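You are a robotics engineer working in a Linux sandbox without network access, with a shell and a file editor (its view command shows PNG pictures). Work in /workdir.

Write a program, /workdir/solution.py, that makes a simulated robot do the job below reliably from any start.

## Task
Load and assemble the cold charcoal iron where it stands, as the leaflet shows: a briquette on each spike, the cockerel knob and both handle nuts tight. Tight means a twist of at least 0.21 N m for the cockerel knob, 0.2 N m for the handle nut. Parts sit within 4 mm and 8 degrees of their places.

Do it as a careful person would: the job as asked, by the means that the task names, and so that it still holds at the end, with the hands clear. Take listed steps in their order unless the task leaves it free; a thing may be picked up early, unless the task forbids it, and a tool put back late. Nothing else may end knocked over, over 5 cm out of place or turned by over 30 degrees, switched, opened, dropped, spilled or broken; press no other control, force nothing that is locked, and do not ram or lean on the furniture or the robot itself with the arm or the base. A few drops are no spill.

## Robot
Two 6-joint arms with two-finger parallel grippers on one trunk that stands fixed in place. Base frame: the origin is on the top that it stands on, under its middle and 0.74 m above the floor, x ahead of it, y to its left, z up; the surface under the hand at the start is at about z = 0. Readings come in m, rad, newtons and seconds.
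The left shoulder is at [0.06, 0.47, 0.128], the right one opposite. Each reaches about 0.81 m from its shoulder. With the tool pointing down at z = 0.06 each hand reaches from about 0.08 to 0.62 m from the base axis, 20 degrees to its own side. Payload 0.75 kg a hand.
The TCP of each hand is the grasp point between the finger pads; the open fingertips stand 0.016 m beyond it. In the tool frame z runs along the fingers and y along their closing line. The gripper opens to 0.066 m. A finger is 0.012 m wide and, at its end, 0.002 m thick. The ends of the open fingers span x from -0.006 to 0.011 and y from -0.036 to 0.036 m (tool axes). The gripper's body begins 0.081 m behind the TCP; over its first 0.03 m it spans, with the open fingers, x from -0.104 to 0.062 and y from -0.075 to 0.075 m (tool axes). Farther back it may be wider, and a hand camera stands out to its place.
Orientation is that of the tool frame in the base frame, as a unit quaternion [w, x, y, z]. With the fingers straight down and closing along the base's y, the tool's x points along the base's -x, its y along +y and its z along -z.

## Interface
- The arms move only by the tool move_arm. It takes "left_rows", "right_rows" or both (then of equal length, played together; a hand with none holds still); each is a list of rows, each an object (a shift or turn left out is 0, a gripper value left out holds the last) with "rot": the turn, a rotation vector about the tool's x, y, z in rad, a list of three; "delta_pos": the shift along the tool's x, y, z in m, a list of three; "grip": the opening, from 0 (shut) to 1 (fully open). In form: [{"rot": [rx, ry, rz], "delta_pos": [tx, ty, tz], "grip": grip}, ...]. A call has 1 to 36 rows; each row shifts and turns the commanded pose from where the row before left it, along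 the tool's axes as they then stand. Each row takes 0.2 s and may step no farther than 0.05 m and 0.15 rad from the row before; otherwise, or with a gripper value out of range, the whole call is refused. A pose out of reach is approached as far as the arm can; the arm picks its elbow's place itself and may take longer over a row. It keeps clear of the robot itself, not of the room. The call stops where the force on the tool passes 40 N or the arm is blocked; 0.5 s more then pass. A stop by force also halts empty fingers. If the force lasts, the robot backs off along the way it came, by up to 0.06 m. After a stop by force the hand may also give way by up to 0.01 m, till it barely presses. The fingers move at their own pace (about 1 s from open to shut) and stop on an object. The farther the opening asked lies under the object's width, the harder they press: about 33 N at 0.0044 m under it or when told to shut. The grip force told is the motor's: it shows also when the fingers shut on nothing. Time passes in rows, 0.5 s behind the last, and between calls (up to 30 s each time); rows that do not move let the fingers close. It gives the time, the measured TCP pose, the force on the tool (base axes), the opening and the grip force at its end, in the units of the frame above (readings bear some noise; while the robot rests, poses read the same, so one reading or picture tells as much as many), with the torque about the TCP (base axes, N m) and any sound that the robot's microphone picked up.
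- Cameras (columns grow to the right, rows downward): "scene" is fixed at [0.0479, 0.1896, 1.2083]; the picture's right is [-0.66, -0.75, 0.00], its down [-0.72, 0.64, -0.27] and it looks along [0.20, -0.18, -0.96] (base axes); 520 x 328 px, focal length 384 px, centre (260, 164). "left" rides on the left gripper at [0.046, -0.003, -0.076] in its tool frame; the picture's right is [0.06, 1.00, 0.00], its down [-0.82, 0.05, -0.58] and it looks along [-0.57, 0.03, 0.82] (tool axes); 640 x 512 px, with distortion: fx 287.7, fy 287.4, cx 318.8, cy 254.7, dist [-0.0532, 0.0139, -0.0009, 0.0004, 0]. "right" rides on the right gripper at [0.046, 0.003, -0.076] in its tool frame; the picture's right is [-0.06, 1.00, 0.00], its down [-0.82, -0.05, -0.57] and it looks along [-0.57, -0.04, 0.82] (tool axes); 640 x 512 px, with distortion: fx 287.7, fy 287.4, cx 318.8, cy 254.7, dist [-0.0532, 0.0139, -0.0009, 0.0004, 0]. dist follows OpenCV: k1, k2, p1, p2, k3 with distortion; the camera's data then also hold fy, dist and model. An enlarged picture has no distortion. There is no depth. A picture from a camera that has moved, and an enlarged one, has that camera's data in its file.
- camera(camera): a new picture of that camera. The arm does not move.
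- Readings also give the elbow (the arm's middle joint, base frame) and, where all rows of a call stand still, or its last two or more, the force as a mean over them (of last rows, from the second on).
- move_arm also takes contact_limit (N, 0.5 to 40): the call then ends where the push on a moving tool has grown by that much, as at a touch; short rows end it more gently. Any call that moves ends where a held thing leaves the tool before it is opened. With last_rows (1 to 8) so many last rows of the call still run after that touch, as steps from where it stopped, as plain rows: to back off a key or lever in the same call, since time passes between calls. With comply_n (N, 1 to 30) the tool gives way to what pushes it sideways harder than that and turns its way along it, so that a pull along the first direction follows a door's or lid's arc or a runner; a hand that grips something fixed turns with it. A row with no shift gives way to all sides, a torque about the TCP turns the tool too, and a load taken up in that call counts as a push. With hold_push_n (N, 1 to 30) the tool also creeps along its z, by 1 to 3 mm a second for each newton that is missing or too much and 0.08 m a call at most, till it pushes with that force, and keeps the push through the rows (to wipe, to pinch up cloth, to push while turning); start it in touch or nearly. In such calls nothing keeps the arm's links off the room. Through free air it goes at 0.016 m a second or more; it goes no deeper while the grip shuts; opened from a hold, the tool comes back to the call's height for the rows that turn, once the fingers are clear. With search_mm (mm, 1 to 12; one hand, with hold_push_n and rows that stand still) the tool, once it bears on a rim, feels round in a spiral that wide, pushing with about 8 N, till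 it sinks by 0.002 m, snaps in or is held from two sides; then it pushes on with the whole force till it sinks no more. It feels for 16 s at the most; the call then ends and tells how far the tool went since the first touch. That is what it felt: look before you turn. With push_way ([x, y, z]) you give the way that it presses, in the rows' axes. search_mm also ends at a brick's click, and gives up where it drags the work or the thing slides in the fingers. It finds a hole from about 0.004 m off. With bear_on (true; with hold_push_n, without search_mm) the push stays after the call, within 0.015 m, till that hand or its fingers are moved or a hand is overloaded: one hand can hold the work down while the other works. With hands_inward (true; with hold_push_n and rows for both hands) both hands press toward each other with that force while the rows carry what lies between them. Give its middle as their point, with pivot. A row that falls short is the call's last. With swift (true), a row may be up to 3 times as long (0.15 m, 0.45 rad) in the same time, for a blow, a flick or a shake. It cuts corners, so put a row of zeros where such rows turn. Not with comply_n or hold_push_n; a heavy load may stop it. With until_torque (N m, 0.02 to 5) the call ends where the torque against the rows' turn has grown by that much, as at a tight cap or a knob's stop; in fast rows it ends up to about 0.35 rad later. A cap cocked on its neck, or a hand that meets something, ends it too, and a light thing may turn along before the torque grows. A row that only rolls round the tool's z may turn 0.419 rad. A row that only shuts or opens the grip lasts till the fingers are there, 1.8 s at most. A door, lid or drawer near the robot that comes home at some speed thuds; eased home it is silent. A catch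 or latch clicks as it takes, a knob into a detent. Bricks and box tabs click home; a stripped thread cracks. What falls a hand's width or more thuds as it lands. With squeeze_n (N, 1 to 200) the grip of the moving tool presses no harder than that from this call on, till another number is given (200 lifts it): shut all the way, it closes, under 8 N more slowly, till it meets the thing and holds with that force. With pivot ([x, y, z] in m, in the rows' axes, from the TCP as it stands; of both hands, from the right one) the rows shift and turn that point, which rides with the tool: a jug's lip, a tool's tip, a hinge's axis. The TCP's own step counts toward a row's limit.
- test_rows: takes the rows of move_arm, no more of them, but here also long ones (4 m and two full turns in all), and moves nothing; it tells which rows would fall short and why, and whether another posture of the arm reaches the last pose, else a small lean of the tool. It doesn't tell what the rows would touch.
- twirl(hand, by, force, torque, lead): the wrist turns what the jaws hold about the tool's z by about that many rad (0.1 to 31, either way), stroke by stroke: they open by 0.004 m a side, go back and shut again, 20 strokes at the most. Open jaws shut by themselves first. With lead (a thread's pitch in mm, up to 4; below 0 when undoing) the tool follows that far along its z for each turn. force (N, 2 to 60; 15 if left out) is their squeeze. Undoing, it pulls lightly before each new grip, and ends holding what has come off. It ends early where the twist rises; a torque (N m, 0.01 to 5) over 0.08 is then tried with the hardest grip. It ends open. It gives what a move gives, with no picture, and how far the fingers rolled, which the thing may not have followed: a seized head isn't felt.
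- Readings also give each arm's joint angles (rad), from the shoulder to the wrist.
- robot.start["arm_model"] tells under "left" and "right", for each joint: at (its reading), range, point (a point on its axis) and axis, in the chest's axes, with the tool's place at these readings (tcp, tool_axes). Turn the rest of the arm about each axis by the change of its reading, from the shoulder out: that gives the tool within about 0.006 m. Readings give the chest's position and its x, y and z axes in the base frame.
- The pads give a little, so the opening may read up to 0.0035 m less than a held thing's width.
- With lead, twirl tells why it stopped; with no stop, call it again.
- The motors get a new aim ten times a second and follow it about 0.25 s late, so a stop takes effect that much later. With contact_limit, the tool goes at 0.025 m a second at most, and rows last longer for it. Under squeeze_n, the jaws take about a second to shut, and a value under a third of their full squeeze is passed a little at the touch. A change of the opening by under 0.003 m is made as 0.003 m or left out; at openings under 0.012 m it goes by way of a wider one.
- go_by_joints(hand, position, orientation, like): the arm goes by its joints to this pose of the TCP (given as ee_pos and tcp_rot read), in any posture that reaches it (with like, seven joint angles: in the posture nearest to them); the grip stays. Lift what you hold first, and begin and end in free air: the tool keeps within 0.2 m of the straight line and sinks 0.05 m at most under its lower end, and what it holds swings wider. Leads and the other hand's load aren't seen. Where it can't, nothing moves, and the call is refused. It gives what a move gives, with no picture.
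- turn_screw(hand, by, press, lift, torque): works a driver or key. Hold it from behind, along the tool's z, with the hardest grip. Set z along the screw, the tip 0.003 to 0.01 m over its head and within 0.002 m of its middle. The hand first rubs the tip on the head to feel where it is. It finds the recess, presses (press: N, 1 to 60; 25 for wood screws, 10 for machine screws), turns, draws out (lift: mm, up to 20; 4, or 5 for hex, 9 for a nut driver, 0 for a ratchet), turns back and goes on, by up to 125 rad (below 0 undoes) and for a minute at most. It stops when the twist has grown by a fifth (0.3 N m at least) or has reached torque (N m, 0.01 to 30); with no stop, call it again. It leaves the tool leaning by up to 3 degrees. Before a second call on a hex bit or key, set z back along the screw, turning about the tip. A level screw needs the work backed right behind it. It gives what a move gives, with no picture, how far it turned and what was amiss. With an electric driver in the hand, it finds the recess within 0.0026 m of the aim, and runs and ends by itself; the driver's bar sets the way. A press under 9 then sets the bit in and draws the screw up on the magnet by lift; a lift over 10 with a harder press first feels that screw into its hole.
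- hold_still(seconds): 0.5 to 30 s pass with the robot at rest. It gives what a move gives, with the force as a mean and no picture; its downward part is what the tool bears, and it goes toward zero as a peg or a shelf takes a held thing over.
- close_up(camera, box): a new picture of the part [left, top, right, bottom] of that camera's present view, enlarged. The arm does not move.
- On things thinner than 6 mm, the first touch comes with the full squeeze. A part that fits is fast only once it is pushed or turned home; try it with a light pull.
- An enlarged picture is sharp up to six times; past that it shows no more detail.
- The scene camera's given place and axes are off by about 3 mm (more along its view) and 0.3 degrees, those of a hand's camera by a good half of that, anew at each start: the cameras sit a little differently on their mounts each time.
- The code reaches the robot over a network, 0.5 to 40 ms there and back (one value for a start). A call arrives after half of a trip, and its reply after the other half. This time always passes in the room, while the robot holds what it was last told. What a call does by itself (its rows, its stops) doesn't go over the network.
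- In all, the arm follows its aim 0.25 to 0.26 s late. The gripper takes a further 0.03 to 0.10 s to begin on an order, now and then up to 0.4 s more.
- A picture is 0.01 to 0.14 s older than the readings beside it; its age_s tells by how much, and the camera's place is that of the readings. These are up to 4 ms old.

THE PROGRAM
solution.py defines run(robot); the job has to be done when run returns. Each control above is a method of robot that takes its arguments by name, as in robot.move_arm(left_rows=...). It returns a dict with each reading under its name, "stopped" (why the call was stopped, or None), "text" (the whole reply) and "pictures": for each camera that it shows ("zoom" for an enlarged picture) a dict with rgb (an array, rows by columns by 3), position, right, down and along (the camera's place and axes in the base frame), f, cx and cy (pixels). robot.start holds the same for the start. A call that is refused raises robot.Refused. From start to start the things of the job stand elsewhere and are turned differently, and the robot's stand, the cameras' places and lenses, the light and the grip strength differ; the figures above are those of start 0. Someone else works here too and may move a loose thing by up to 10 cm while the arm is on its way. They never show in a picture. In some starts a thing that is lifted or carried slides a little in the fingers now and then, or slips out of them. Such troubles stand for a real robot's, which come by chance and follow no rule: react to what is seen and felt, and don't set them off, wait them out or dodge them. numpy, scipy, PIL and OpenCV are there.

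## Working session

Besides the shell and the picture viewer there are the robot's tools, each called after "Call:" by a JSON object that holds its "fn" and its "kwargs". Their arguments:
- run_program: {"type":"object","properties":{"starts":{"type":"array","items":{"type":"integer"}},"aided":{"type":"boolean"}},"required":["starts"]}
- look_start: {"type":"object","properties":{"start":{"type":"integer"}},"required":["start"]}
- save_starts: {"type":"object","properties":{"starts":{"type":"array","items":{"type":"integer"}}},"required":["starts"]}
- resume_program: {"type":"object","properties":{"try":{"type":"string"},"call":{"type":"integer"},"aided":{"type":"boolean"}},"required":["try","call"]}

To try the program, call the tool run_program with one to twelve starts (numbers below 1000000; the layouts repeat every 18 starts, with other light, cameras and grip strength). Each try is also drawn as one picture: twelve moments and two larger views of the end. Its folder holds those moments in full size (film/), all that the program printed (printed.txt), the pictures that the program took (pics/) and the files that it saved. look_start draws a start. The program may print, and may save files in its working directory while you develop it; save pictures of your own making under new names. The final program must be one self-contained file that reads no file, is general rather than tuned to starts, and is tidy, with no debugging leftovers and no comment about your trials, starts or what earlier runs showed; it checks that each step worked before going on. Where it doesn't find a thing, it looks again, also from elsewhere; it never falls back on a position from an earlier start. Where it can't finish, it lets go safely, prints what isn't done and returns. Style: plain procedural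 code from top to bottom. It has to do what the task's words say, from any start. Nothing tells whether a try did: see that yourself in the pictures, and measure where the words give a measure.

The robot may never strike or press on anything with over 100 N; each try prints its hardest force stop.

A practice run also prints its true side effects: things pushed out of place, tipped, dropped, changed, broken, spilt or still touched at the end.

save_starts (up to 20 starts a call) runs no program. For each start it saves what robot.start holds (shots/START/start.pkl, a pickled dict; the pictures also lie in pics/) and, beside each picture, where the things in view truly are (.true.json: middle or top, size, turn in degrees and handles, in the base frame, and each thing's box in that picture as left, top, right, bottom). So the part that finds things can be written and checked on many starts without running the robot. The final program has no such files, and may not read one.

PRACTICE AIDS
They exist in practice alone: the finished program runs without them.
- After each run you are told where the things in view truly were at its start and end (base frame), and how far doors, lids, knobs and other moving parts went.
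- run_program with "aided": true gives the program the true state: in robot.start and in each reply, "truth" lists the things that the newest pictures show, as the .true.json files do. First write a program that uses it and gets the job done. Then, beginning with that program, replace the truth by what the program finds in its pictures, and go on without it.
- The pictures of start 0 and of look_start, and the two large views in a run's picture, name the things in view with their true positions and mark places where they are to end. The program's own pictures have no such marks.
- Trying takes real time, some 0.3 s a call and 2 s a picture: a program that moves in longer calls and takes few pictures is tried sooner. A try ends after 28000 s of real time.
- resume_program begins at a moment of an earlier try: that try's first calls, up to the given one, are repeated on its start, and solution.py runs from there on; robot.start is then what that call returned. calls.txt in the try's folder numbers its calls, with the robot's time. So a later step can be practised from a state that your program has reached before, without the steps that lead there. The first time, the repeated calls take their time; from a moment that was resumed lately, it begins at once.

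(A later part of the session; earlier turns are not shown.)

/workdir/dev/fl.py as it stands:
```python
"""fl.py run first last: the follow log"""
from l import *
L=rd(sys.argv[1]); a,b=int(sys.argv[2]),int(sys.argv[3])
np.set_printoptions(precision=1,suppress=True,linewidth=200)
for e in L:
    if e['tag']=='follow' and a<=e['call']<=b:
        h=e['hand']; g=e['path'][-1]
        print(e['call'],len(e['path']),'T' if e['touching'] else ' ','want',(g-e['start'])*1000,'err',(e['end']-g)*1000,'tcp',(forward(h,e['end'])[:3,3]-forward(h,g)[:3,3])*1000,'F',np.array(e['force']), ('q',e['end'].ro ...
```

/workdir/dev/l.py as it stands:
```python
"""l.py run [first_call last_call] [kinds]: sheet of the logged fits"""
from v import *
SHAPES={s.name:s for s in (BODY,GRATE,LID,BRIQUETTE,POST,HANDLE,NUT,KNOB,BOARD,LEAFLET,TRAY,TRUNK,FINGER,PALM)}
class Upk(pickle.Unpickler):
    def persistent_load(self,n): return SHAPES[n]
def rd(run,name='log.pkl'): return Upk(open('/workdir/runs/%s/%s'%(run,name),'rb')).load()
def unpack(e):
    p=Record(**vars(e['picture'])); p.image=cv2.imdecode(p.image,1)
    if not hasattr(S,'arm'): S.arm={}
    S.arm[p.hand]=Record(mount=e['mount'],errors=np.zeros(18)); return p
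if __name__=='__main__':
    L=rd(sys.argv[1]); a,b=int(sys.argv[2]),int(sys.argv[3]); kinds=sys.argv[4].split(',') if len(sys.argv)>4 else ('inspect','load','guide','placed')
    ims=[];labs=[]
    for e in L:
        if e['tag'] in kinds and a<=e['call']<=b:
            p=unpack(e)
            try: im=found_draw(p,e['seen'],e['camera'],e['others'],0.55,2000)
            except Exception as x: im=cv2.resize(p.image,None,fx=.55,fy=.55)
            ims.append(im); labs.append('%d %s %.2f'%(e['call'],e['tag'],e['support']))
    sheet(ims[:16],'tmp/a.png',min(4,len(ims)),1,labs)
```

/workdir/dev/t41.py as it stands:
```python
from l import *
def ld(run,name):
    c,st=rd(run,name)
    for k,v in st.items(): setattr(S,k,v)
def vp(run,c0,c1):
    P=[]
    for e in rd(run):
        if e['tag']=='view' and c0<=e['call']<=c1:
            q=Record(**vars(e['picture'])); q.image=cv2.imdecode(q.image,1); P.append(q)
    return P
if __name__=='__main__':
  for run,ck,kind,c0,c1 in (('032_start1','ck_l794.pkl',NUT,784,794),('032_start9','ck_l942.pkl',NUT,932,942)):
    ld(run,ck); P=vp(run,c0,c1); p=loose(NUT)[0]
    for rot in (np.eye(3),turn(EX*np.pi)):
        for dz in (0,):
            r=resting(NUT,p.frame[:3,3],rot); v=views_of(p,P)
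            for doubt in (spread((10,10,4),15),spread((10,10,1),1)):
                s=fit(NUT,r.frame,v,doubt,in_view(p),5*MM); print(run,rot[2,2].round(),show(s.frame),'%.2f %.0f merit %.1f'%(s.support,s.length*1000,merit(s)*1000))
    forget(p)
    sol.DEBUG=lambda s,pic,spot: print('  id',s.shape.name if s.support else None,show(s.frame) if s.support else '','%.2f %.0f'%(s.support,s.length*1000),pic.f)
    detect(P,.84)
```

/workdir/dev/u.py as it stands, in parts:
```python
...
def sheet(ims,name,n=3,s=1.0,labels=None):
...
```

Call:
{"fn": "run_program", "kwargs": {"starts": [5,7,11,13,16,17,14,4,6,20,21,27]}}

```text
start 5: the program ran to its end; ended at 1613 s after 1084 calls; force stops 0; side effects: none; picture: runs/034_start5/film.png
truly, at the start (base frame, m): fire grate middle [0.249, 0.206, 0.033], turned -36.0 degrees; charcoal briquette middle [0.278, -0.417, 0.029], turned 79.0 degrees; charcoal briquette middle [0.333, -0.403, 0.029], turned -86.0 degrees; charcoal briquette middle [0.277, -0.358, 0.029], turned 148.0 degrees; charcoal briquette middle [0.49, -0.39, 0.029], turned 5.0 degrees; charcoal briquette middle [0.29, -0.277, 0.029], turned 35.0 degrees; charcoal briquette middle [0.219, -0.295, 0.029], turned -126.0 degrees; iron lid middle [0.422, 0.177, 0.056], turned -90.0 degrees; handle post middle [0.413, -0.127, 0.036], turned 57.0 degrees; handle post middle [0.407, -0.062, 0.036], turned -37.0 degrees; wooden handle middle [0.385, -0.285, 0.018], turned -90.0 degrees; cockerel knob middle [0.463, -0.157, 0.018], turned -88.0 degrees; handle nut middle [0.488, -0.104, 0.016], turned -122.0 degrees; charcoal iron body middle [0.325, -0.058, 0.049], turned -90.0 degrees; beige work board middle [0.36, -0.05, 0.011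], turned -90.0 degrees; leaflet middle [0.626, -0.014, 0.133], turned -91.0 degrees
truly, at the end (base frame, m): fire grate middle [0.322, -0.044, 0.045], turned -90.0 degrees; iron lid middle [0.322, -0.06, 0.122], turned -90.0 degrees; handle post middle [0.323, 0.017, 0.104], turned -38.0 degrees; handle post middle [0.322, -0.099, 0.104], turned -67.0 degrees; wooden handle middle [0.322, -0.041, 0.142], turned -90.0 degrees; cockerel knob middle [0.322, -0.149, 0.099], turned -107.0 degrees; handle nut middle [0.322, -0.099, 0.16], turned 104.0 degrees; handle nut middle [0.323, 0.017, 0.16], turned -57.0 degrees; teal t-shirt middle [0.389, 0.459, 0.036], its own corners (two of the hem, then the upper outer ends) [[0.385, 0.538, 0.005], [0.393, 0.466, 0.005], [0.291, 0.41, 0.005], [0.466, 0.514, 0.005]], the middle of its top edge [0.366, 0.375, 0.009], 21% lying open; washing tray middle [0.38, 0.462, 0.03], turned -90.0 degrees; leaflet middle [0.443, 0.832, 0.453], turned -90.0 degrees
[190] INJECT drop briquette [ 284. -361.  110.]
briquette 4: left the tool
[293] INJECT iron lid 33 13
lid: the iron is not where it was
[410] INJECT drop knob [ 476. -154.  133.]
cockerel knob: left the tool
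[806] INJECT shift rear nut 27 -38
rear nut: the nut is not where it was
The iron is loaded and assembled.
cockerel knob: tightened with 0.31 N m
rear nut: tightened with 0.31 N m
front nut: tightened with 0.30 N m

start 7: the program ran to its end; ended at 1595 s after 1039 calls; force stops 0; side effects: none; picture: runs/034_start7/film.png
truly, at the start (base frame, m): fire grate middle [0.248, 0.236, 0.033], turned -64.0 degrees; charcoal briquette middle [0.245, -0.422, 0.029], turned 33.0 degrees; charcoal briquette middle [0.306, -0.352, 0.029], turned 45.0 degrees; charcoal briquette middle [0.13, -0.284, 0.021], turned -156.0 degrees; charcoal briquette middle [0.489, -0.364, 0.029], turned 127.0 degrees; charcoal briquette middle [0.281, -0.276, 0.029], turned -11.0 degrees; charcoal briquette middle [0.247, -0.349, 0.029], turned 180.0 degrees; iron lid middle [0.422, 0.177, 0.056], turned -90.0 degrees; handle post middle [0.407, -0.006, 0.036], turned 90.0 degrees; handle post middle [0.47, -0.14, 0.036], turned -163.0 degrees; wooden handle middle [0.433, -0.278, 0.018], turned 179.0 degrees; cockerel knob middle [0.484, -0.008, 0.018], turned -10.0 degrees; handle nut middle [0.478, -0.22, 0.016], turned -73.0 degrees; handle nut middle [0.433, -0.347, 0.016], turned 79.0 degrees; charcoal iron body middle [0.325, -0.059, 0.049], turned -90.0 degrees; beige work board middle [0.36, -0.05, 0.011], turned -90.0 degrees
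truly, at the end (base frame, m): fire grate middle [0.322, -0.047, 0.045], turned -90.0 degrees; charcoal briquette middle [0.347, 0.008, 0.05], turned 29.0 degrees; iron lid middle [0.322, -0.061, 0.122], turned -91.0 degrees; handle post middle [0.322, -0.1, 0.104], turned -50.0 degrees; handle post middle [0.323, 0.016, 0.104], turned -137.0 degrees; wooden handle middle [0.322, -0.042, 0.142], turned -91.0 degrees; cockerel knob middle [0.32, -0.149, 0.099], turned -107.0 degrees; handle nut middle [0.322, -0.1, 0.16], turned 142.0 degrees; handle nut middle [0.324, 0.016, 0.16], turned -57.0 degrees; teal t-shirt middle [0.389, 0.459, 0.036], its own corners (two of the hem, then the upper outer ends) [[0.385, 0.538, 0.005], [0.393, 0.466, 0.005], [0.291, 0.41, 0.005], [0.466, 0.514, 0.005]], the middle of its top edge [0.366, 0.375, 0.009], 21% lying open; washing tray middle [0.38, 0.462, 0.03], turned -90.0 degrees
[84] INJECT shift grate 25 -24
grate: the grate is not where it was
[175] INJECT drop briquette [ 283. -281.  188.]
briquette 2: left the tool
[265] INJECT iron briquette 5 22 10
briquette 5: the iron is not where it was
[625] INJECT shift front post 45 -7
front post: the post is not where it was
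[666] INJECT shift handle 53 -6
handle: the handle is not where it was
[716] INJECT shift rear nut 97 39
rear nut: the nut is not where it was
[870] INJECT iron front nut 54 5
front nut: the iron is not where it was
The iron is loaded and assembled.
cockerel knob: tightened with 0.31 N m
rear nut: tightened with 0.32 N m
front nut: tightened with 0.33 N m

start 11: the program ran to its end; ended at 1525 s after 955 calls; force stops 0; side effects: none; picture: runs/034_start11/film.png
truly, at the start (base frame, m): fire grate middle [0.244, 0.233, 0.033], turned -67.0 degrees; charcoal briquette middle [0.143, -0.229, 0.021], turned 176.0 degrees; charcoal briquette middle [0.25, -0.283, 0.029], turned -90.0 degrees; charcoal briquette middle [0.272, -0.323, 0.029], turned 85.0 degrees; charcoal briquette middle [0.356, -0.41, 0.029], turned 131.0 degrees; charcoal briquette middle [0.34, -0.305, 0.029], turned 88.0 degrees; charcoal briquette middle [0.215, -0.395, 0.029], turned -110.0 degrees; iron lid middle [0.422, 0.177, 0.056], turned -90.0 degrees; handle post middle [0.492, -0.065, 0.036], turned -38.0 degrees; handle post middle [0.411, -0.178, 0.036], turned -168.0 degrees; wooden handle middle [0.385, -0.285, 0.018], turned -90.0 degrees; cockerel knob middle [0.418, -0.107, 0.018], turned -69.0 degrees; handle nut middle [0.503, -0.121, 0.016], turned 87.0 degrees; handle nut middle [0.494, -0.35, 0.016], turned 133.0 degrees; charcoal iron body middle [0.325, -0.059, 0.049], turned -90.0 degrees; beige work board middle [0.36, -0.05, 0.011], turned -90.0 degrees
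truly, at the end (base frame, m): fire grate middle [0.325, -0.042, 0.045], turned -91.0 degrees; charcoal briquette middle [0.347, -0.071, 0.05], turned -151.0 degrees; charcoal briquette middle [0.348, -0.029, 0.05], turned 89.0 degrees; iron lid middle [0.324, -0.06, 0.122], turned -91.0 degrees; handle post middle [0.325, 0.016, 0.104], turned -17.0 degrees; handle post middle [0.323, -0.099, 0.104], turned 81.0 degrees; wooden handle middle [0.325, -0.042, 0.142], turned -91.0 degrees; cockerel knob middle [0.322, -0.149, 0.099], turned -77.0 degrees; handle nut middle [0.325, 0.016, 0.16], turned 21.0 degrees; handle nut middle [0.323, -0.1, 0.16], turned 71.0 degrees; teal t-shirt middle [0.389, 0.459, 0.036], its own corners (two of the hem, then the upper outer ends) [[0.385, 0.538, 0.005], [0.393, 0.466, 0.005], [0.291, 0.41, 0.005], [0.466, 0.514, 0.005]], the middle of its top edge [0.366, 0.375, 0.009], 21% lying open; washing tray middle [0.38, 0.462, 0.03], turned -90.0 degrees; leaflet middle [0.444, 0.832, 0.453], turned -90.0 degrees
[512] INJECT drop post [ 413. -182.  134.]
rear post: left the tool
[613] INJECT drop handle [ 379. -291.  134.]
handle: left the tool
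The iron is loaded and assembled.
cockerel knob: tightened with 0.29 N m
rear nut: tightened with 0.31 N m
front nut: tightened with 0.33 N m

start 13: the program ran to its end; ended at 1515 s after 945 calls; force stops 0; side effects: none; picture: runs/034_start13/film.png
truly, at the start (base frame, m): fire grate middle [0.256, 0.196, 0.033], turned 119.0 degrees; charcoal briquette middle [0.25, -0.225, 0.029], turned -90.0 degrees; charcoal briquette middle [0.095, -0.279, 0.021], turned -17.0 degrees; charcoal briquette middle [0.175, -0.295, 0.021], turned -139.0 degrees; charcoal briquette middle [0.31, -0.225, 0.029], turned -90.0 degrees; charcoal briquette middle [0.268, -0.298, 0.029], turned 64.0 degrees; charcoal briquette middle [0.215, -0.388, 0.029], turned -160.0 degrees; iron lid middle [0.422, 0.177, 0.056], turned -90.0 degrees; handle post middle [0.485, -0.214, 0.036], turned -51.0 degrees; handle post middle [0.411, -0.153, 0.036], turned 123.0 degrees; wooden handle middle [0.385, -0.285, 0.018], turned -90.0 degrees; cockerel knob middle [0.472, 0.03, 0.018], turned 148.0 degrees; handle nut middle [0.475, -0.146, 0.016], turned -102.0 degrees; handle nut middle [0.433, -0.36, 0.016], turned 79.0 degrees; charcoal iron body middle [0.325, -0.059, 0.049], turned -90.0 degrees; beige work board middle [0.36, -0.05, 0.011], turned -90.0 degrees
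truly, at the end (base frame, m): fire grate middle [0.322, -0.044, 0.045], turned -91.0 degrees; charcoal briquette middle [0.299, -0.072, 0.05], turned -151.0 degrees; charcoal briquette middle [0.345, -0.073, 0.05], turned -151.0 degrees; iron lid middle [0.323, -0.06, 0.122], turned -91.0 degrees; handle post middle [0.325, 0.017, 0.104], turned -25.0 degrees; handle post middle [0.323, -0.099, 0.104], turned 141.0 degrees; wooden handle middle [0.323, -0.042, 0.142], turned -91.0 degrees; cockerel knob middle [0.321, -0.148, 0.099], turned 151.0 degrees; handle nut middle [0.324, 0.017, 0.16], turned 88.0 degrees; handle nut middle [0.323, -0.099, 0.16], turned -12.0 degrees; teal t-shirt middle [0.389, 0.459, 0.036], its own corners (two of the hem, then the upper outer ends) [[0.385, 0.538, 0.005], [0.393, 0.466, 0.005], [0.291, 0.41, 0.005], [0.466, 0.514, 0.005]], the middle of its top edge [0.366, 0.375, 0.009], 21% lying open; washing tray middle [0.38, 0.462, 0.03], turned -90.0 degrees
[92] INJECT drop grate [246. 205. 175.]
grate: left the tool
[240] INJECT drop briquette [ 308. -222.  125.]
briquette 5: left the tool
[305] INJECT shift lid 39 8
lid: the lid is not where it was
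[616] INJECT shift handle 39 -39
handle: the handle is not where it was
The iron is loaded and assembled.
cockerel knob: tightened with 0.32 N m
rear nut: tightened with 0.31 N m
front nut: tightened with 0.33 N m

start 16: the program ran to its end; ended at 1507 s after 920 calls; force stops 0; side effects: none; picture: runs/034_start16/film.png
truly, at the start (base frame, m): fire grate middle [0.274, 0.258, 0.033], turned 91.0 degrees; charcoal briquette middle [0.156, -0.225, 0.021], turned 81.0 degrees; charcoal briquette middle [0.165, -0.293, 0.012], turned 89.0 degrees; charcoal briquette middle [0.215, -0.387, 0.029], turned 139.0 degrees; charcoal briquette middle [0.487, -0.39, 0.029], turned -133.0 degrees; charcoal briquette middle [0.253, -0.31, 0.029], turned 155.0 degrees; charcoal briquette middle [0.321, -0.381, 0.029], turned -104.0 degrees; iron lid middle [0.422, 0.177, 0.056], turned -90.0 degrees; handle post middle [0.412, -0.198, 0.036], turned -74.0 degrees; handle post middle [0.5, -0.178, 0.036], turned 85.0 degrees; wooden handle middle [0.399, -0.377, 0.018], turned 87.0 degrees; cockerel knob middle [0.507, -0.129, 0.018], turned 176.0 degrees; handle nut middle [0.474, -0.264, 0.016], turned -71.0 degrees; handle nut middle [0.477, -0.327, 0.016], turned 158.0 degrees; teal t-shirt middle [0.389, 0.459, 0.036], its own corners (two of the hem, then the upper outer ends) [[0.385, 0.538, 0.005], [0.393, 0.466, 0.005], [0.291, 0.41, 0.005], [0.466, 0.514, 0.005]], the middle of its top edge [0.366, 0.375, 0.009], 21% lying open; washing tray middle [0.38, 0.462, 0.03], turned -90.0 degrees
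truly, at the end (base frame, m): fire grate middle [0.323, -0.043, 0.045], turned -90.0 degrees; iron lid middle [0.322, -0.06, 0.122], turned -91.0 degrees; handle post middle [0.322, -0.099, 0.104], turned -136.0 degrees; handle post middle [0.323, 0.017, 0.104], turned 108.0 degrees; wooden handle middle [0.322, -0.042, 0.142], turned 89.0 degrees; cockerel knob middle [0.322, -0.148, 0.099], turned -87.0 degrees; handle nut middle [0.322, -0.099, 0.16], turned 129.0 degrees; handle nut middle [0.323, 0.017, 0.16], turned -68.0 degrees; teal t-shirt middle [0.389, 0.459, 0.036], its own corners (two of the hem, then the upper outer ends) [[0.385, 0.538, 0.005], [0.393, 0.466, 0.005], [0.291, 0.41, 0.005], [0.466, 0.514, 0.005]], the middle of its top edge [0.366, 0.375, 0.009], 21% lying open; washing tray middle [0.38, 0.462, 0.03], turned -90.0 degrees
[135] INJECT shift briquette 2 18 -20
[187] INJECT shift briquette 4 30 9
briquette 4: the briquette is not where it was
briquette 6: stopped in row 5 (right hand): the held thing left the tool; the commanded pose is now the measured one
[347] INJECT shift cockerel knob 54 2
cockerel knob: the knob is not where it was
[551] INJECT shift rear post 17 6
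[587] INJECT drop post [ 405. -201.  142.]
front post: left the tool
[660] INJECT shift rear nut 39 38
rear nut: the nut is not where it was
The iron is loaded and assembled.
cockerel knob: tightened with 0.33 N m
rear nut: tightened with 0.31 N m
front nut: tightened with 0.30 N m

start 17: the program ran to its end; ended at 919 s after 706 calls; force stops 0; side effects: none; picture: runs/034_start17/film.png
truly, at the start (base frame, m): fire grate middle [0.226, 0.219, 0.033], turned -124.0 degrees; charcoal briquette middle [0.133, -0.211, 0.021], turned 41.0 degrees; charcoal briquette middle [0.235, -0.397, 0.029], turned 141.0 degrees; charcoal briquette middle [0.26, -0.288, 0.029], turned 67.0 degrees; charcoal briquette middle [0.303, -0.239, 0.029], turned -2.0 degrees; charcoal briquette middle [0.321, -0.395, 0.029], turned -136.0 degrees; charcoal briquette middle [0.337, -0.336, 0.029], turned 83.0 degrees; iron lid middle [0.422, 0.177, 0.056], turned -90.0 degrees; handle post middle [0.436, -0.147, 0.036], turned -137.0 degrees; handle post middle [0.441, -0.198, 0.036], turned -59.0 degrees; wooden handle middle [0.385, -0.285, 0.018], turned -90.0 degrees; cockerel knob middle [0.493, -0.128, 0.018], turned -7.0 degrees; handle nut middle [0.433, -0.266, 0.016], turned 118.0 degrees; handle nut middle [0.489, -0.392, 0.016], turned 80.0 degrees; teal t-shirt middle [0.389, 0.459, 0.036], its own corners (two of the hem, then the upper outer ends) [[0.385, 0.538, 0.005], [0.393, 0.466, 0.005], [0.291, 0.41, 0.005], [0.466, 0.514, 0.005]], the middle of its top edge [0.366, 0.375, 0.009], 21% lying open; washing tray middle [0.38, 0.462, 0.03], turned -90.0 degrees
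truly, at the end (base frame, m): fire grate middle [0.326, -0.044, 0.045], turned -90.0 degrees; charcoal briquette middle [0.304, 0.011, 0.05], turned 150.0 degrees; charcoal briquette middle [0.351, 0.011, 0.05], turned -29.0 degrees; charcoal briquette middle [0.084, -0.349, 0.012], turned 81.0 degrees; charcoal briquette middle [0.302, -0.071, 0.05], turned 30.0 degrees; charcoal briquette middle [0.304, -0.03, 0.05], turned -150.0 degrees; charcoal briquette middle [0.349, -0.032, 0.05], turned 29.0 degrees; iron lid middle [0.422, 0.177, 0.056], turned -90.0 degrees; handle post middle [0.436, -0.147, 0.036], turned -137.0 degrees; handle post middle [0.441, -0.198, 0.036], turned -59.0 degrees; wooden handle middle [0.385, -0.285, 0.018], turned -90.0 degrees; cockerel knob middle [0.493, -0.128, 0.018], turned -7.0 degrees; handle nut middle [0.433, -0.266, 0.016], turned 118.0 degrees; handle nut middle [0.489, -0.392, 0.016], turned 80.0 degrees; teal t-shirt middle [0.389, 0.459, 0.036], its own corners (two of the hem, then the upper outer ends) [[0.385, 0.538, 0.005], [0.393, 0.466, 0.005], [0.291, 0.41, 0.005], [0.466, 0.514, 0.005]], the middle of its top edge [0.366, 0.375, 0.009], 21% lying open; washing tray middle [0.38, 0.462, 0.03], turned -90.0 degrees
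[97] INJECT drop grate [224. 223. 154.]
grate: left the tool
briquette 3: stopped in row 7 (right hand): the held thing left the tool; the commanded pose is now the measured one
[267] INJECT drop briquette [ 262. -288.  182.]
briquette 5: left the tool
briquette 6: the fingers do not get to the briquette
briquette 6: the fingers do not get to the briquette
briquette 6: the fingers do not get to the briquette
briquette 6: the fingers do not get to the briquette
briquette 6: the fingers do not get to the briquette
briquette 6: the fingers do not get to the briquette
briquette 6: the fingers do not get to the briquette
briquette 6: the fingers do not get to the briquette
Giving up: the briquette 6 could not be fitted
Not done: briquette 6, lid, cockerel knob, rear post, front post, handle, rear nut, front nut

start 14: the program ran to its end; ended at 1607 s after 1040 calls; force stops 0; side effects: none; picture: runs/034_start14/film.png
truly, at the start (base frame, m): fire grate middle [0.216, 0.259, 0.029], turned 176.0 degrees; charcoal briquette middle [0.223, -0.226, 0.029], turned -180.0 degrees; charcoal briquette middle [0.226, -0.304, 0.029], turned 58.0 degrees; charcoal briquette middle [0.172, -0.33, 0.021], turned 153.0 degrees; charcoal briquette middle [0.31, -0.225, 0.029], turned -90.0 degrees; charcoal briquette middle [0.291, -0.348, 0.029], turned 169.0 degrees; charcoal briquette middle [0.245, -0.352, 0.029], turned 10.0 degrees; iron lid middle [0.422, 0.177, 0.056], turned -90.0 degrees; handle post middle [0.531, 0.087, 0.027], turned 125.0 degrees; handle post middle [0.435, -0.094, 0.036], turned -56.0 degrees; wooden handle middle [0.43, -0.281, 0.018], turned -1.0 degrees; cockerel knob middle [0.438, -0.17, 0.018], turned 73.0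 degrees; handle nut middle [0.506, -0.208, 0.016], turned -22.0 degrees; handle nut middle [0.354, -0.41, 0.016], turned 152.0 degrees; charcoal iron body middle [0.325, -0.058, 0.049], turned -90.0 degrees; beige work board middle [0.36, -0.05, 0.011], turned -90.0 degrees
truly, at the end (base frame, m): fire grate middle [0.323, -0.044, 0.045], turned -91.0 degrees; charcoal briquette middle [0.346, 0.013, 0.05], turned 149.0 degrees; charcoal briquette middle [0.303, 0.013, 0.05], turned -151.0 degrees; iron lid middle [0.322, -0.059, 0.122], turned -91.0 degrees; handle post middle [0.321, -0.098, 0.104], turned -3.0 degrees; handle post middle [0.323, 0.018, 0.104], turned -76.0 degrees; wooden handle middle [0.322, -0.041, 0.142], turned 89.0 degrees; cockerel knob middle [0.321, -0.148, 0.099], turned -117.0 degrees; handle nut middle [0.321, -0.099, 0.16], turned 174.0 degrees; handle nut middle [0.323, 0.017, 0.16], turned -60.0 degrees; teal t-shirt middle [0.389, 0.459, 0.036], its own corners (two of the hem, then the upper outer ends) [[0.385, 0.538, 0.005], [0.393, 0.466, 0.005], [0.291, 0.41, 0.005], [0.466, 0.514, 0.005]], the middle of its top edge [0.366, 0.375, 0.009], 21% lying open; washing tray middle [0.38, 0.462, 0.03], turned -90.0 degrees
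[211] INJECT drop briquette [ 229. -302.  121.]
briquette 4: left the tool
[309] INJECT shift lid 37 13
lid: the lid is not where it was
[564] INJECT drop post [ 435. -100.  167.]
rear post: left the tool
[677] INJECT drop handle [ 432. -279.  158.]
handle: left the tool
[731] INJECT drop nut [ 502. -200.  150.]
rear nut: left the tool
The iron is loaded and assembled.
cockerel knob: tightened with 0.31 N m
rear nut: tightened with 0.32 N m
front nut: tightened with 0.31 N m

start 4: the program ran to its end; ended at 1564 s after 992 calls; force stops 0; side effects: none; picture: runs/034_start4/film.png
truly, at the start (base frame, m): fire grate middle [0.231, 0.204, 0.033], turned -124.0 degrees; charcoal briquette middle [0.158, -0.231, 0.021], turned -101.0 degrees; charcoal briquette middle [0.184, -0.381, 0.012], turned 88.0 degrees; charcoal briquette middle [0.256, -0.288, 0.029], turned 47.0 degrees; charcoal briquette middle [0.503, -0.28, 0.029], turned -99.0 degrees; charcoal briquette middle [0.298, -0.375, 0.029], turned -10.0 degrees; charcoal briquette middle [0.116, -0.288, 0.021], turned 104.0 degrees; iron lid middle [0.422, 0.177, 0.056], turned -90.0 degrees; handle post middle [0.504, -0.05, 0.036], turned -42.0 degrees; handle post middle [0.458, -0.24, 0.036], turned 13.0 degrees; wooden handle middle [0.421, -0.382, 0.018], turned 38.0 degrees; cockerel knob middle [0.514, 0.08, 0.015], turned 98.0 degrees; handle nut middle [0.44, -0.171, 0.016], turned -102.0 degrees; handle nut middle [0.318, -0.427, 0.016], turned 109.0 degrees; teal t-shirt middle [0.389, 0.459, 0.036], its own corners (two of the hem, then the upper outer ends) [[0.385, 0.538, 0.005], [0.393, 0.466, 0.005], [0.291, 0.41, 0.005], [0.466, 0.514, 0.005]], the middle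 of its top edge [0.366, 0.375, 0.009], 21% lying open; washing tray middle [0.38, 0.462, 0.03], turned -90.0 degrees
truly, at the end (base frame, m): iron lid middle [0.323, -0.06, 0.122], turned -91.0 degrees; handle post middle [0.323, -0.099, 0.104], turned -31.0 degrees; handle post middle [0.325, 0.017, 0.104], turned 64.0 degrees; wooden handle middle [0.323, -0.041, 0.142], turned 89.0 degrees; cockerel knob middle [0.321, -0.149, 0.099], turned -119.0 degrees; handle nut middle [0.325, 0.017, 0.16], turned 78.0 degrees; handle nut middle [0.323, -0.099, 0.16], turned 148.0 degrees; teal t-shirt middle [0.389, 0.459, 0.036], its own corners (two of the hem, then the upper outer ends) [[0.385, 0.538, 0.005], [0.393, 0.466, 0.005], [0.291, 0.41, 0.005], [0.466, 0.514, 0.005]], the middle of its top edge [0.366, 0.375, 0.009], 21% lying open; washing tray middle [0.38, 0.462, 0.03], turned -90.0 degrees; leaflet middle [0.443, 0.832, 0.453], turned -90.0 degrees
grate: stopped in row 3 (left hand): the held thing left the tool; the commanded pose is now the measured one
briquette 2: the briquette is not in the fingers
[187] INJECT drop briquette [ 114. -290.  125.]
briquette 2: left the tool
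[369] INJECT shift lid 44 -4
lid: the lid is not where it was
[415] INJECT shift cockerel knob 46 -16
cockerel knob: the knob is not where it was
The iron is loaded and assembled.
cockerel knob: tightened with 0.31 N m
rear nut: tightened with 0.30 N m
front nut: tightened with 0.33 N m

start 6: the program ran to its end; ended at 1672 s after 1008 calls; force stops 0; side effects: none; picture: runs/034_start6/film.png
truly, at the start (base frame, m): fire grate middle [0.295, 0.226, 0.033], turned 93.0 degrees; charcoal briquette middle [0.25, -0.225, 0.029], turned -90.0 degrees; charcoal briquette middle [0.25, -0.283, 0.029], turned -90.0 degrees; charcoal briquette middle [0.309, -0.365, 0.029], turned -3.0 degrees; charcoal briquette middle [0.31, -0.225, 0.029], turned -90.0 degrees; charcoal briquette middle [0.253, -0.401, 0.029], turned 34.0 degrees; charcoal briquette middle [0.166, -0.333, 0.021], turned 173.0 degrees; iron lid middle [0.422, 0.177, 0.056], turned -90.0 degrees; handle post middle [0.408, -0.157, 0.036], turned -171.0 degrees; handle post middle [0.495, -0.185, 0.036], turned 2.0 degrees; wooden handle middle [0.402, -0.32, 0.018], turned -96.0 degrees; cockerel knob middle [0.484, -0.142, 0.018], turned -46.0 degrees; handle nut middle [0.45, 0.013, 0.016], turned -20.0 degrees; handle nut middle [0.532, -0.324, 0.013], turned 90.0 degrees; teal t-shirt middle [0.389, 0.459, 0.036], its own corners (two of the hem, then the upper outer ends) [[0.385, 0.538, 0.005], [0.393, 0.466, 0.005], [0.291, 0.41, 0.005], [0.466, 0.514, 0.005]], the middle of its top edge [0.366, 0.375, 0.009], 21% lying open; washing tray middle [0.38, 0.462, 0.03], turned -90.0 degrees
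truly, at the end (base frame, m): fire grate middle [0.323, -0.042, 0.045], turned -91.0 degrees; iron lid middle [0.323, -0.058, 0.122], turned -91.0 degrees; handle post middle [0.323, -0.098, 0.104], turned -161.0 degrees; handle post middle [0.324, 0.018, 0.104], turned 23.0 degrees; wooden handle middle [0.324, -0.039, 0.142], turned 89.0 degrees; cockerel knob middle [0.322, -0.148, 0.099], turned -117.0 degrees; handle nut middle [0.323, -0.098, 0.16], turned 147.0 degrees; handle nut middle [0.324, 0.018, 0.16], turned 133.0 degrees; teal t-shirt middle [0.389, 0.459, 0.036], its own corners (two of the hem, then the upper outer ends) [[0.385, 0.538, 0.005], [0.393, 0.466, 0.005], [0.291, 0.41, 0.005], [0.466, 0.514, 0.005]], the middle of its top edge [0.366, 0.375, 0.009], 21% lying open; washing tray middle [0.38, 0.462, 0.03], turned -90.0 degrees
grate: stopped in row 5 (left hand): the held thing left the tool; the commanded pose is now the measured one
[290] INJECT shift lid 35 27
lid: the lid is not where it was
[350] INJECT shift cockerel knob 29 -26
cockerel knob: the knob is not where it was
[621] INJECT shift handle 18 7
handle: the handle is not where it was
[696] INJECT drop nut [450.  20. 130.]
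rear nut: left the tool
The iron is loaded and assembled.
cockerel knob: tightened with 0.31 N m
rear nut: tightened with 0.31 N m
front nut: tightened with 0.31 N m

start 20: the program ran to its end; ended at 1416 s after 860 calls; force stops 0; side effects: none; picture: runs/034_start20/film.png
truly, at the start (base frame, m): fire grate middle [0.22, 0.224, 0.032], turned 46.0 degrees; charcoal briquette middle [0.165, -0.24, 0.012], turned 70.0 degrees; charcoal briquette middle [0.314, -0.366, 0.029], turned -170.0 degrees; charcoal briquette middle [0.146, -0.32, 0.021], turned -160.0 degrees; charcoal briquette middle [0.346, -0.416, 0.029], turned -99.0 degrees; charcoal briquette middle [0.256, -0.4, 0.029], turned 85.0 degrees; charcoal briquette middle [0.232, -0.327, 0.029], turned -11.0 degrees; iron lid middle [0.422, 0.177, 0.056], turned -90.0 degrees; handle post middle [0.407, -0.028, 0.036], turned -32.0 degrees; handle post middle [0.496, -0.171, 0.036], turned 29.0 degrees; wooden handle middle [0.385, -0.285, 0.018], turned -90.0 degrees; cockerel knob middle [0.495, -0.004, 0.018], turned -90.0 degrees; handle nut middle [0.429, -0.157, 0.016], turned -53.0 degrees; handle nut middle [0.439, -0.383, 0.016], turned -60.0 degrees; teal t-shirt middle [0.389, 0.459, 0.036], its own corners (two of the hem, then the upper outer ends) [[0.385, 0.538, 0.005], [0.393, 0.466, 0.005], [0.291, 0.41, 0.005], [0.466, 0.514, 0.005]], the middle of its top edge [0.366, 0.375, 0.009], 21% lying open; washing tray middle [0.38, 0.462, 0.03], turned -90.0 degrees
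truly, at the end (base frame, m): fire grate middle [0.324, -0.042, 0.045], turned -91.0 degrees; iron lid middle [0.323, -0.059, 0.122], turned -90.0 degrees; handle post middle [0.323, -0.098, 0.104], turned 20.0 degrees; handle post middle [0.324, 0.018, 0.104], turned 52.0 degrees; wooden handle middle [0.323, -0.041, 0.142], turned -91.0 degrees; cockerel knob middle [0.323, -0.148, 0.099], turned -128.0 degrees; handle nut middle [0.323, -0.099, 0.16], turned -47.0 degrees; handle nut middle [0.324, 0.017, 0.16], turned 17.0 degrees; teal t-shirt middle [0.389, 0.459, 0.036], its own corners (two of the hem, then the upper outer ends) [[0.385, 0.538, 0.005], [0.393, 0.466, 0.005], [0.291, 0.41, 0.005], [0.466, 0.514, 0.005]], the middle of its top edge [0.366, 0.375, 0.009], 21% lying open; washing tray middle [0.38, 0.462, 0.03], turned -90.0 degrees; leaflet middle [0.443, 0.832, 0.453], turned -90.0 degrees
[120] INJECT drop briquette [ 155. -320.  121.]
briquette 1: left the tool
[284] INJECT shift lid 75 -38
lid: the lid is not where it was
[606] INJECT drop nut [ 438. -166.  144.]
rear nut: left the tool
The iron is loaded and assembled.
cockerel knob: tightened with 0.32 N m
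rear nut: tightened with 0.30 N m
front nut: tightened with 0.31 N m

start 21: the program ran to its end; ended at 1619 s after 1043 calls; force stops 0; side effects: none; picture: runs/034_start21/film.png
truly, at the start (base frame, m): fire grate middle [0.206, 0.246, 0.033], turned -121.0 degrees; charcoal briquette middle [0.169, -0.208, 0.029], turned -4.0 degrees; charcoal briquette middle [0.24, -0.344, 0.029], turned -113.0 degrees; charcoal briquette middle [0.089, -0.349, 0.021], turned -12.0 degrees; charcoal briquette middle [0.26, -0.175, 0.029], turned -90.0 degrees; charcoal briquette middle [0.222, -0.293, 0.029], turned -128.0 degrees; charcoal briquette middle [0.059, -0.255, 0.021], turned 171.0 degrees; iron lid middle [0.372, 0.227, 0.056], turned -90.0 degrees; handle post middle [0.367, -0.076, 0.036], turned 155.0 degrees; handle post middle [0.395, 0.007, 0.036], turned -25.0 degrees; wooden handle middle [0.412, -0.35, 0.018], turned -18.0 degrees; cockerel knob middle [0.452, -0.048, 0.018], turned 170.0 degrees; handle nut middle [0.454, -0.146, 0.016], turned -132.0 degrees; handle nut middle [0.454, -0.281, 0.016], turned 105.0 degrees; charcoal iron body middle [0.275, -0.009, 0.049], turned -90.0 degrees; beige work board middle [0.31, 0.0, 0.011], turned -90.0 degrees
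truly, at the end (base frame, m): fire grate middle [0.27, 0.008, 0.045], turned -91.0 degrees; charcoal briquette middle [0.292, 0.021, 0.05], turned -151.0 degrees; iron lid middle [0.272, -0.009, 0.122], turned -91.0 degrees; handle post middle [0.273, 0.067, 0.104], turned -165.0 degrees; handle post middle [0.27, -0.049, 0.104], turned -15.0 degrees; wooden handle middle [0.271, 0.009, 0.142], turned 88.0 degrees; cockerel knob middle [0.27, -0.099, 0.099], turned -116.0 degrees; handle nut middle [0.274, 0.068, 0.16], turned -86.0 degrees; handle nut middle [0.271, -0.048, 0.16], turned 170.0 degrees; teal t-shirt middle [0.339, 0.509, 0.036], its own corners (two of the hem, then the upper outer ends) [[0.335, 0.588, 0.005], [0.343, 0.516, 0.005], [0.241, 0.46, 0.005], [0.416, 0.564, 0.005]], the middle of its top edge [0.316, 0.425, 0.009], 21% lying open; washing tray middle [0.33, 0.512, 0.03], turned -90.0 degrees
grate: stopped in row 3 (left hand): the held thing left the tool; the commanded pose is now the measured one
[115] INJECT drop grate [195. 243. 123.]
grate: left the tool
[325] INJECT drop lid [363. 249.  92.]
lid: left the tool
[366] INJECT shift cockerel knob 37 -12
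cockerel knob: the knob is not where it was
front post: stopped in row 3 (right hand): the held thing left the tool; the commanded pose is now the measured one
[741] INJECT shift handle 64 -29
handle: the handle is not where it was
The iron is loaded and assembled.
cockerel knob: tightened with 0.27 N m
rear nut: tightened with 0.29 N m
front nut: tightened with 0.31 N m

start 27: the program ran to its end; ended at 1582 s after 1034 calls; force stops 0; side effects: none; picture: runs/034_start27/film.png
truly, at the start (base frame, m): fire grate middle [0.28, 0.213, 0.033], turned -90.0 degrees; charcoal briquette middle [0.182, -0.274, 0.012], turned 60.0 degrees; charcoal briquette middle [0.31, -0.385, 0.029], turned 40.0 degrees; charcoal briquette middle [0.232, -0.364, 0.029], turned -163.0 degrees; charcoal briquette middle [0.31, -0.225, 0.029], turned -90.0 degrees; charcoal briquette middle [0.289, -0.281, 0.029], turned -169.0 degrees; charcoal briquette middle [0.132, -0.278, 0.021], turned 24.0 degrees; iron lid middle [0.422, 0.177, 0.056], turned -90.0 degrees; handle post middle [0.38, -0.23, 0.036], turned 80.0 degrees; handle post middle [0.436, -0.234, 0.036], turned 81.0 degrees; wooden handle middle [0.427, -0.399, 0.018], turned 136.0 degrees; cockerel knob middle [0.487, -0.016, 0.018], turned -39.0 degrees; handle nut middle [0.485, -0.255, 0.016], turned -157.0 degrees; handle nut middle [0.375, -0.286, 0.016], turned 159.0 degrees; teal t-shirt middle [0.389, 0.459, 0.036], its own corners (two of the hem, then the upper outer ends) [[0.385, 0.538, 0.005], [0.393, 0.466, 0.005], [0.291, 0.41, 0.005], [0.466, 0.514, 0.005]], the middle of its top edge [0.366, 0.375, 0.009], 21% lying open; washing tray middle [0.38, 0.462, 0.03], turned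 -90.0 degrees
truly, at the end (base frame, m): fire grate middle [0.322, -0.045, 0.045], turned -91.0 degrees; iron lid middle [0.322, -0.059, 0.122], turned -91.0 degrees; handle post middle [0.324, 0.018, 0.104], turned 101.0 degrees; handle post middle [0.321, -0.098, 0.104], turned 98.0 degrees; wooden handle middle [0.322, -0.041, 0.142], turned -92.0 degrees; cockerel knob middle [0.32, -0.149, 0.099], turned 74.0 degrees; handle nut middle [0.321, -0.098, 0.16], turned -66.0 degrees; handle nut middle [0.324, 0.018, 0.16], turned 180.0 degrees; teal t-shirt middle [0.389, 0.459, 0.036], its own corners (two of the hem, then the upper outer ends) [[0.385, 0.538, 0.005], [0.393, 0.466, 0.005], [0.291, 0.41, 0.005], [0.466, 0.514, 0.005]], the middle of its top edge [0.366, 0.375, 0.009], 21% lying open; washing tray middle [0.38, 0.462, 0.03], turned -90.0 degrees; leaflet middle [0.444, 0.832, 0.453], turned -90.0 degrees
[86] INJECT shift grate 54 -2
grate: the grate is not where it was
[631] INJECT drop handle [ 420. -400.   72.]
handle: left the tool
The iron is loaded and assembled.
cockerel knob: tightened with 0.34 N m
rear nut: tightened with 0.28 N m
front nut: tightened with 0.31 N m
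```

```bash
cd /workdir && export OMP_NUM_THREADS=1 OPENBLAS_NUM_THREADS=1 && grep -n -m1 -B6 -A8 "do not get" runs/034_start17/detail.txt | cut -c1-150; grep MOVE runs/034_start17/detail.txt | tail -8; c=$(grep -m1 "do not get" runs/034_start17/detail.txt | sed 's/\[\([0-9]*\)\].*/\1/'); python dev/fl.py 034_start17 $((c-8)) $c | cut -c1-220; grep -B3 -A3 "not in the fingers" runs/034_start4/detail.txt | cut -c1-150
```

```text
95-[315] entry briquette [-0.1 -0.4  0.8] [-1.6 -0.6 -9.5]
96-[316] seat briquette [-1.2  1.  -0.4  0.1  0.1 -0.1]
97-[319] placed briquette [-1.   1.  -0.1  0.1 -0.1  0.1] sup 0.93 len 149
98-[319] checkpoint 5
99-[319] MOVE briquette right pitch 47 cost 6.8 [  94. -346.   13.] tilt 90 -> [ 340. -380.] tilt 180
100-[321] inspect briquette [ 0.2 -0.2 -0.1  0.   0.   0. ] sup 0.95 len 246
101:[328] TROUBLE the fingers do not get to the briquette
102-[329] checkpoint l329
103-[329] look again at [ 116.5 -347.9   97. ]
104-[339] forget knob [ 502.2 -107.2   21.6] 0.66
105-[339] looked 0 [('knob', 1)]
106-[385] iron [ 0.1  0.2 -0.2 -0.  -0.   0. ] 0.99 1713.9
107-[385] looked 1 []
108-[385] MOVE briquette right pitch 47 cost 6.9 [  94. -347.   13.] tilt 90 -> [ 340. -380.] tilt 180
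109-[389] inspect briquette [ 0.1 -0.3  0.  -0.   0.  -0. ] sup 0.95 len 247
[319] MOVE briquette right pitch 47 cost 6.8 [  94. -346.   13.] tilt 90 -> [ 340. -380.] tilt 180
[385] MOVE briquette right pitch 47 cost 6.9 [  94. -347.   13.] tilt 90 -> [ 340. -380.] tilt 180
[453] MOVE briquette right pitch 47 cost 7.0 [  95. -347.   13.] tilt 90 -> [ 340. -380.] tilt 180
[520] MOVE briquette right pitch 47 cost 6.9 [  95. -347.   13.] tilt 90 -> [ 340. -380.] tilt 180
[587] MOVE briquette right pitch 47 cost 6.9 [  95. -347.   13.] tilt 90 -> [ 340. -380.] tilt 180
[654] MOVE briquette right pitch 47 cost 6.9 [  95. -347.   13.] tilt 90 -> [ 340. -380.] tilt 180
[675] MOVE briquette right pitch 47 cost 6.9 [  95. -347.   13.] tilt 90 -> [ 340. -380.] tilt 180
[695] MOVE briquette right pitch 47 cost 6.9 [  95. -347.   13.] tilt 90 -> [ 340. -380.] tilt 180
320 34   want [ -572.4  -541.4  1148.1   516.3   107.6 -3793.6] err [  5.  -96.4 -59.7  -3.1 148.1  65.6] tcp [ 1.5  1.4 34.4] F [ 2.1 -0.2  4.7] ('q', [0.49, -0.24, 2.5, 0.39, 1.59, -2.61])
322 1   want [  -6.8  151.2   76.8    8.9 -212.7  -97.8] err [   6.9 -151.   -76.5   -8.8  212.5   97.8] tcp [ 1.5  1.3 49.1] F [ 1.7 -0.3  3.8] 
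323 1   want [  -6.9  151.    76.5    8.8 -212.5  -97.8] err [   6.9 -151.2  -76.1   -8.6  212.5   97.8] tcp [ 1.4  1.3 49.1] F [0.7 0.1 3.9] 
324 10   want [  -7.2  249.    97.6   23.8 -320.7 -150.4] err [   7.2 -248.9  -97.5  -23.8  320.5  150.4] tcp [ 1.7  0.8 73.5] F [1.2 1.3 4.9] 
325 1   want [  -7.2  248.9   97.5   23.8 -320.5 -150.4] err [   7.3 -247.7  -97.3  -23.7  320.3  148.4] tcp [ 1.6  0.8 73.3] F [-0.2  1.1  3.5] 
326 1   want [  -7.3  247.7   97.3   23.7 -320.3 -148.4] err [   7.2 -247.5  -97.1  -24.   320.1  148.4] tcp [ 1.6  0.7 73.2] F [ 0.3 -0.5  3. ] 
327 1   want [  -7.2  247.5   97.1   24.  -320.1 -148.4] err [   7.3 -247.5  -96.9  -23.9  320.2  148.4] tcp [ 1.5  0.7 73.2] F [-0.5 -0.6  4.1] 
328 1   want [  -7.3  247.5   96.9   23.9 -320.2 -148.4] err [   7.3 -247.7  -96.3  -24.2  318.9  148.4] tcp [ 1.6  0.6 73. ] F [ 0.5 -0.9  3.8] 
[156] MOVE briquette right pitch -12 cost 1.9 [ 158. -232.   21.] tilt 0 FINAL
[158] inspect briquette [ 0.3 -0.3  0.2 -0.1 -0.1  0.1] sup 0.98 len 184
[166] grip briquette [-0.6  0.2  0.8] [ 0.8  0.4 -1.  -0.3 -0.3 -0.5] 0.0
[167] TROUBLE the briquette is not in the fingers
[169] checkpoint l169
[169] look again at [ 158.1 -235.2   76.1]
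[179] looked 0 []
```

```bash
cd /workdir && export OMP_NUM_THREADS=1 OPENBLAS_NUM_THREADS=1 && grep -E "MOVE briq|looked|forget|INJECT" runs/034_start4/detail.txt | cut -c1-150; python dev/fl.py 034_start4 157 168 | cut -c1-200; cat > dev/t45.py <<'EOF'
from t41 import *
ld('034_start4','ck_l169.pkl'); P=vp('034_start4',169,179)
L=[e for e in rd('034_start4') if e['tag']=='inspect' and e['call']==158]
sheet([unpack(L[0]).image]+[p.image for p in P[::4]],'tmp/a.png',3,1,['158','a','b'])
EOF
python dev/t45.py
```

```text
[106] looked 0 []
[135] MOVE briquette right pitch 0 cost 1.4 [ 256. -290.   29.] tilt 0 FINAL
[156] MOVE briquette right pitch -12 cost 1.9 [ 158. -232.   21.] tilt 0 FINAL
[179] looked 0 []
[179] MOVE briquette right pitch -18 cost 2.3 [ 115. -289.   21.] tilt 0 FINAL
[187] INJECT drop
[201] looked 0 []
[201] MOVE briquette right pitch -18 cost 2.3 [ 115. -292.   21.] tilt 1 FINAL
[226] MOVE briquette right pitch 0 cost 0.7 [ 503. -285.   29.] tilt 0 FINAL
[251] MOVE briquette right pitch 6 cost 0.3 [ 297. -378.   29.] tilt 0 FINAL
[277] MOVE briquette right pitch -62 cost 5.4 [ 183. -382.   14.] tilt 91 -> [ 300. -340.] tilt 5
[291] MOVE briquette right pitch -6 cost 0.3 [ 300. -341.   29.] tilt 0 FINAL
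[316] MOVE briquette right pitch -52 cost 4.3 [ 164. -239.   12.] tilt 89 -> [ 300. -340.] tilt 0
[334] MOVE briquette right pitch 0 cost 0.5 [ 299. -342.   29.] tilt 0 FINAL
[369] INJECT shift [427.8 190.8   7.6]
[384] looked 0 []
[415] INJECT shift [506.6  72.   23.4]
[424] looked 0 []
157 31   want [ 253.1 -886.8 1372.4 -239.3 -456.9  572.5] err [  5.3  14.  -11.3  -2.6   7.    3.5] tcp [-0.3  2.3 -0.6] F [0.2 0.4 4.8] ('q', [1.37, -0.19, 2.32, -0.25, 1.02, 1.65])
159 1   want [ 0.   0.   0.   0.  10.9  0. ] err [  0.1   0.    1.5  -0.  -11.3   0. ] tcp [ 0.   1.7 -0.4] F [0.4 6.  0.7] 
160 1   want [0.  0.  0.  0.  8.6 0. ] err [-0.1 -0.4  1.   0.1  7.3 -2. ] tcp [-0.2 -1.8 -0.1] F [-1.4 -2.1 -0.3] 
161 5   want [  -6.3   77.2   78.5  -29.8 -177.2   48.3] err [ 3.6 -3.5  6.5 -7.1 -1.3  9.7] tcp [-0.3 -1.6 -0.4] F [-0.9  0.6  2.8] 
162 1   want [ 0.   0.   0.   0.  -7.6  0. ] err [-1.5  2.1  2.4  0.3  6.9 -9. ] tcp [ 0.1 -2.6 -1.1] F [-2.3 -5.2  3.5] 
163 1   want [-2.1  1.3 -8.8  6.7  2.1 -0.7] err [ 0.2  3.3  3.7 -2.7 -1.1  0.7] tcp [ 0.  -1.5 -1.6] F [-2.  -7.9  2.3] 
164 1   want [-0.2 -3.3 -3.7  2.7  1.1 -0.7] err [-5.2  4.8 -2.1  7.   2.7 -4.3] tcp [ 0.3 -0.6 -0.9] F [-1.1 -4.5 -3.6] 
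165 1   want [ 0.   0.   0.   0.  -3.1  0. ] err [ 0.5 -0.3  0.1 -3.7  1.3  7. ] tcp [ 0.4 -0.2  0.2] F [0.8 1.2 2.7] 
167 3   want [  1.3 -81.8 -59.1  26.1 136.4 -43.8] err [-2.1  0.4  4.1 -0.6  4.4 -1.2] tcp [ 0.2 -2.5 -1.1] F [-0.2  0.5 -7.1] 
168 1   want [0. 0. 0. 0. 0. 0.] err [-0.  -1.9 -0.1  0.1  0.5 -0. ] tcp [0.  0.  0.5] F [-0.4  2.1  0.5] 
```

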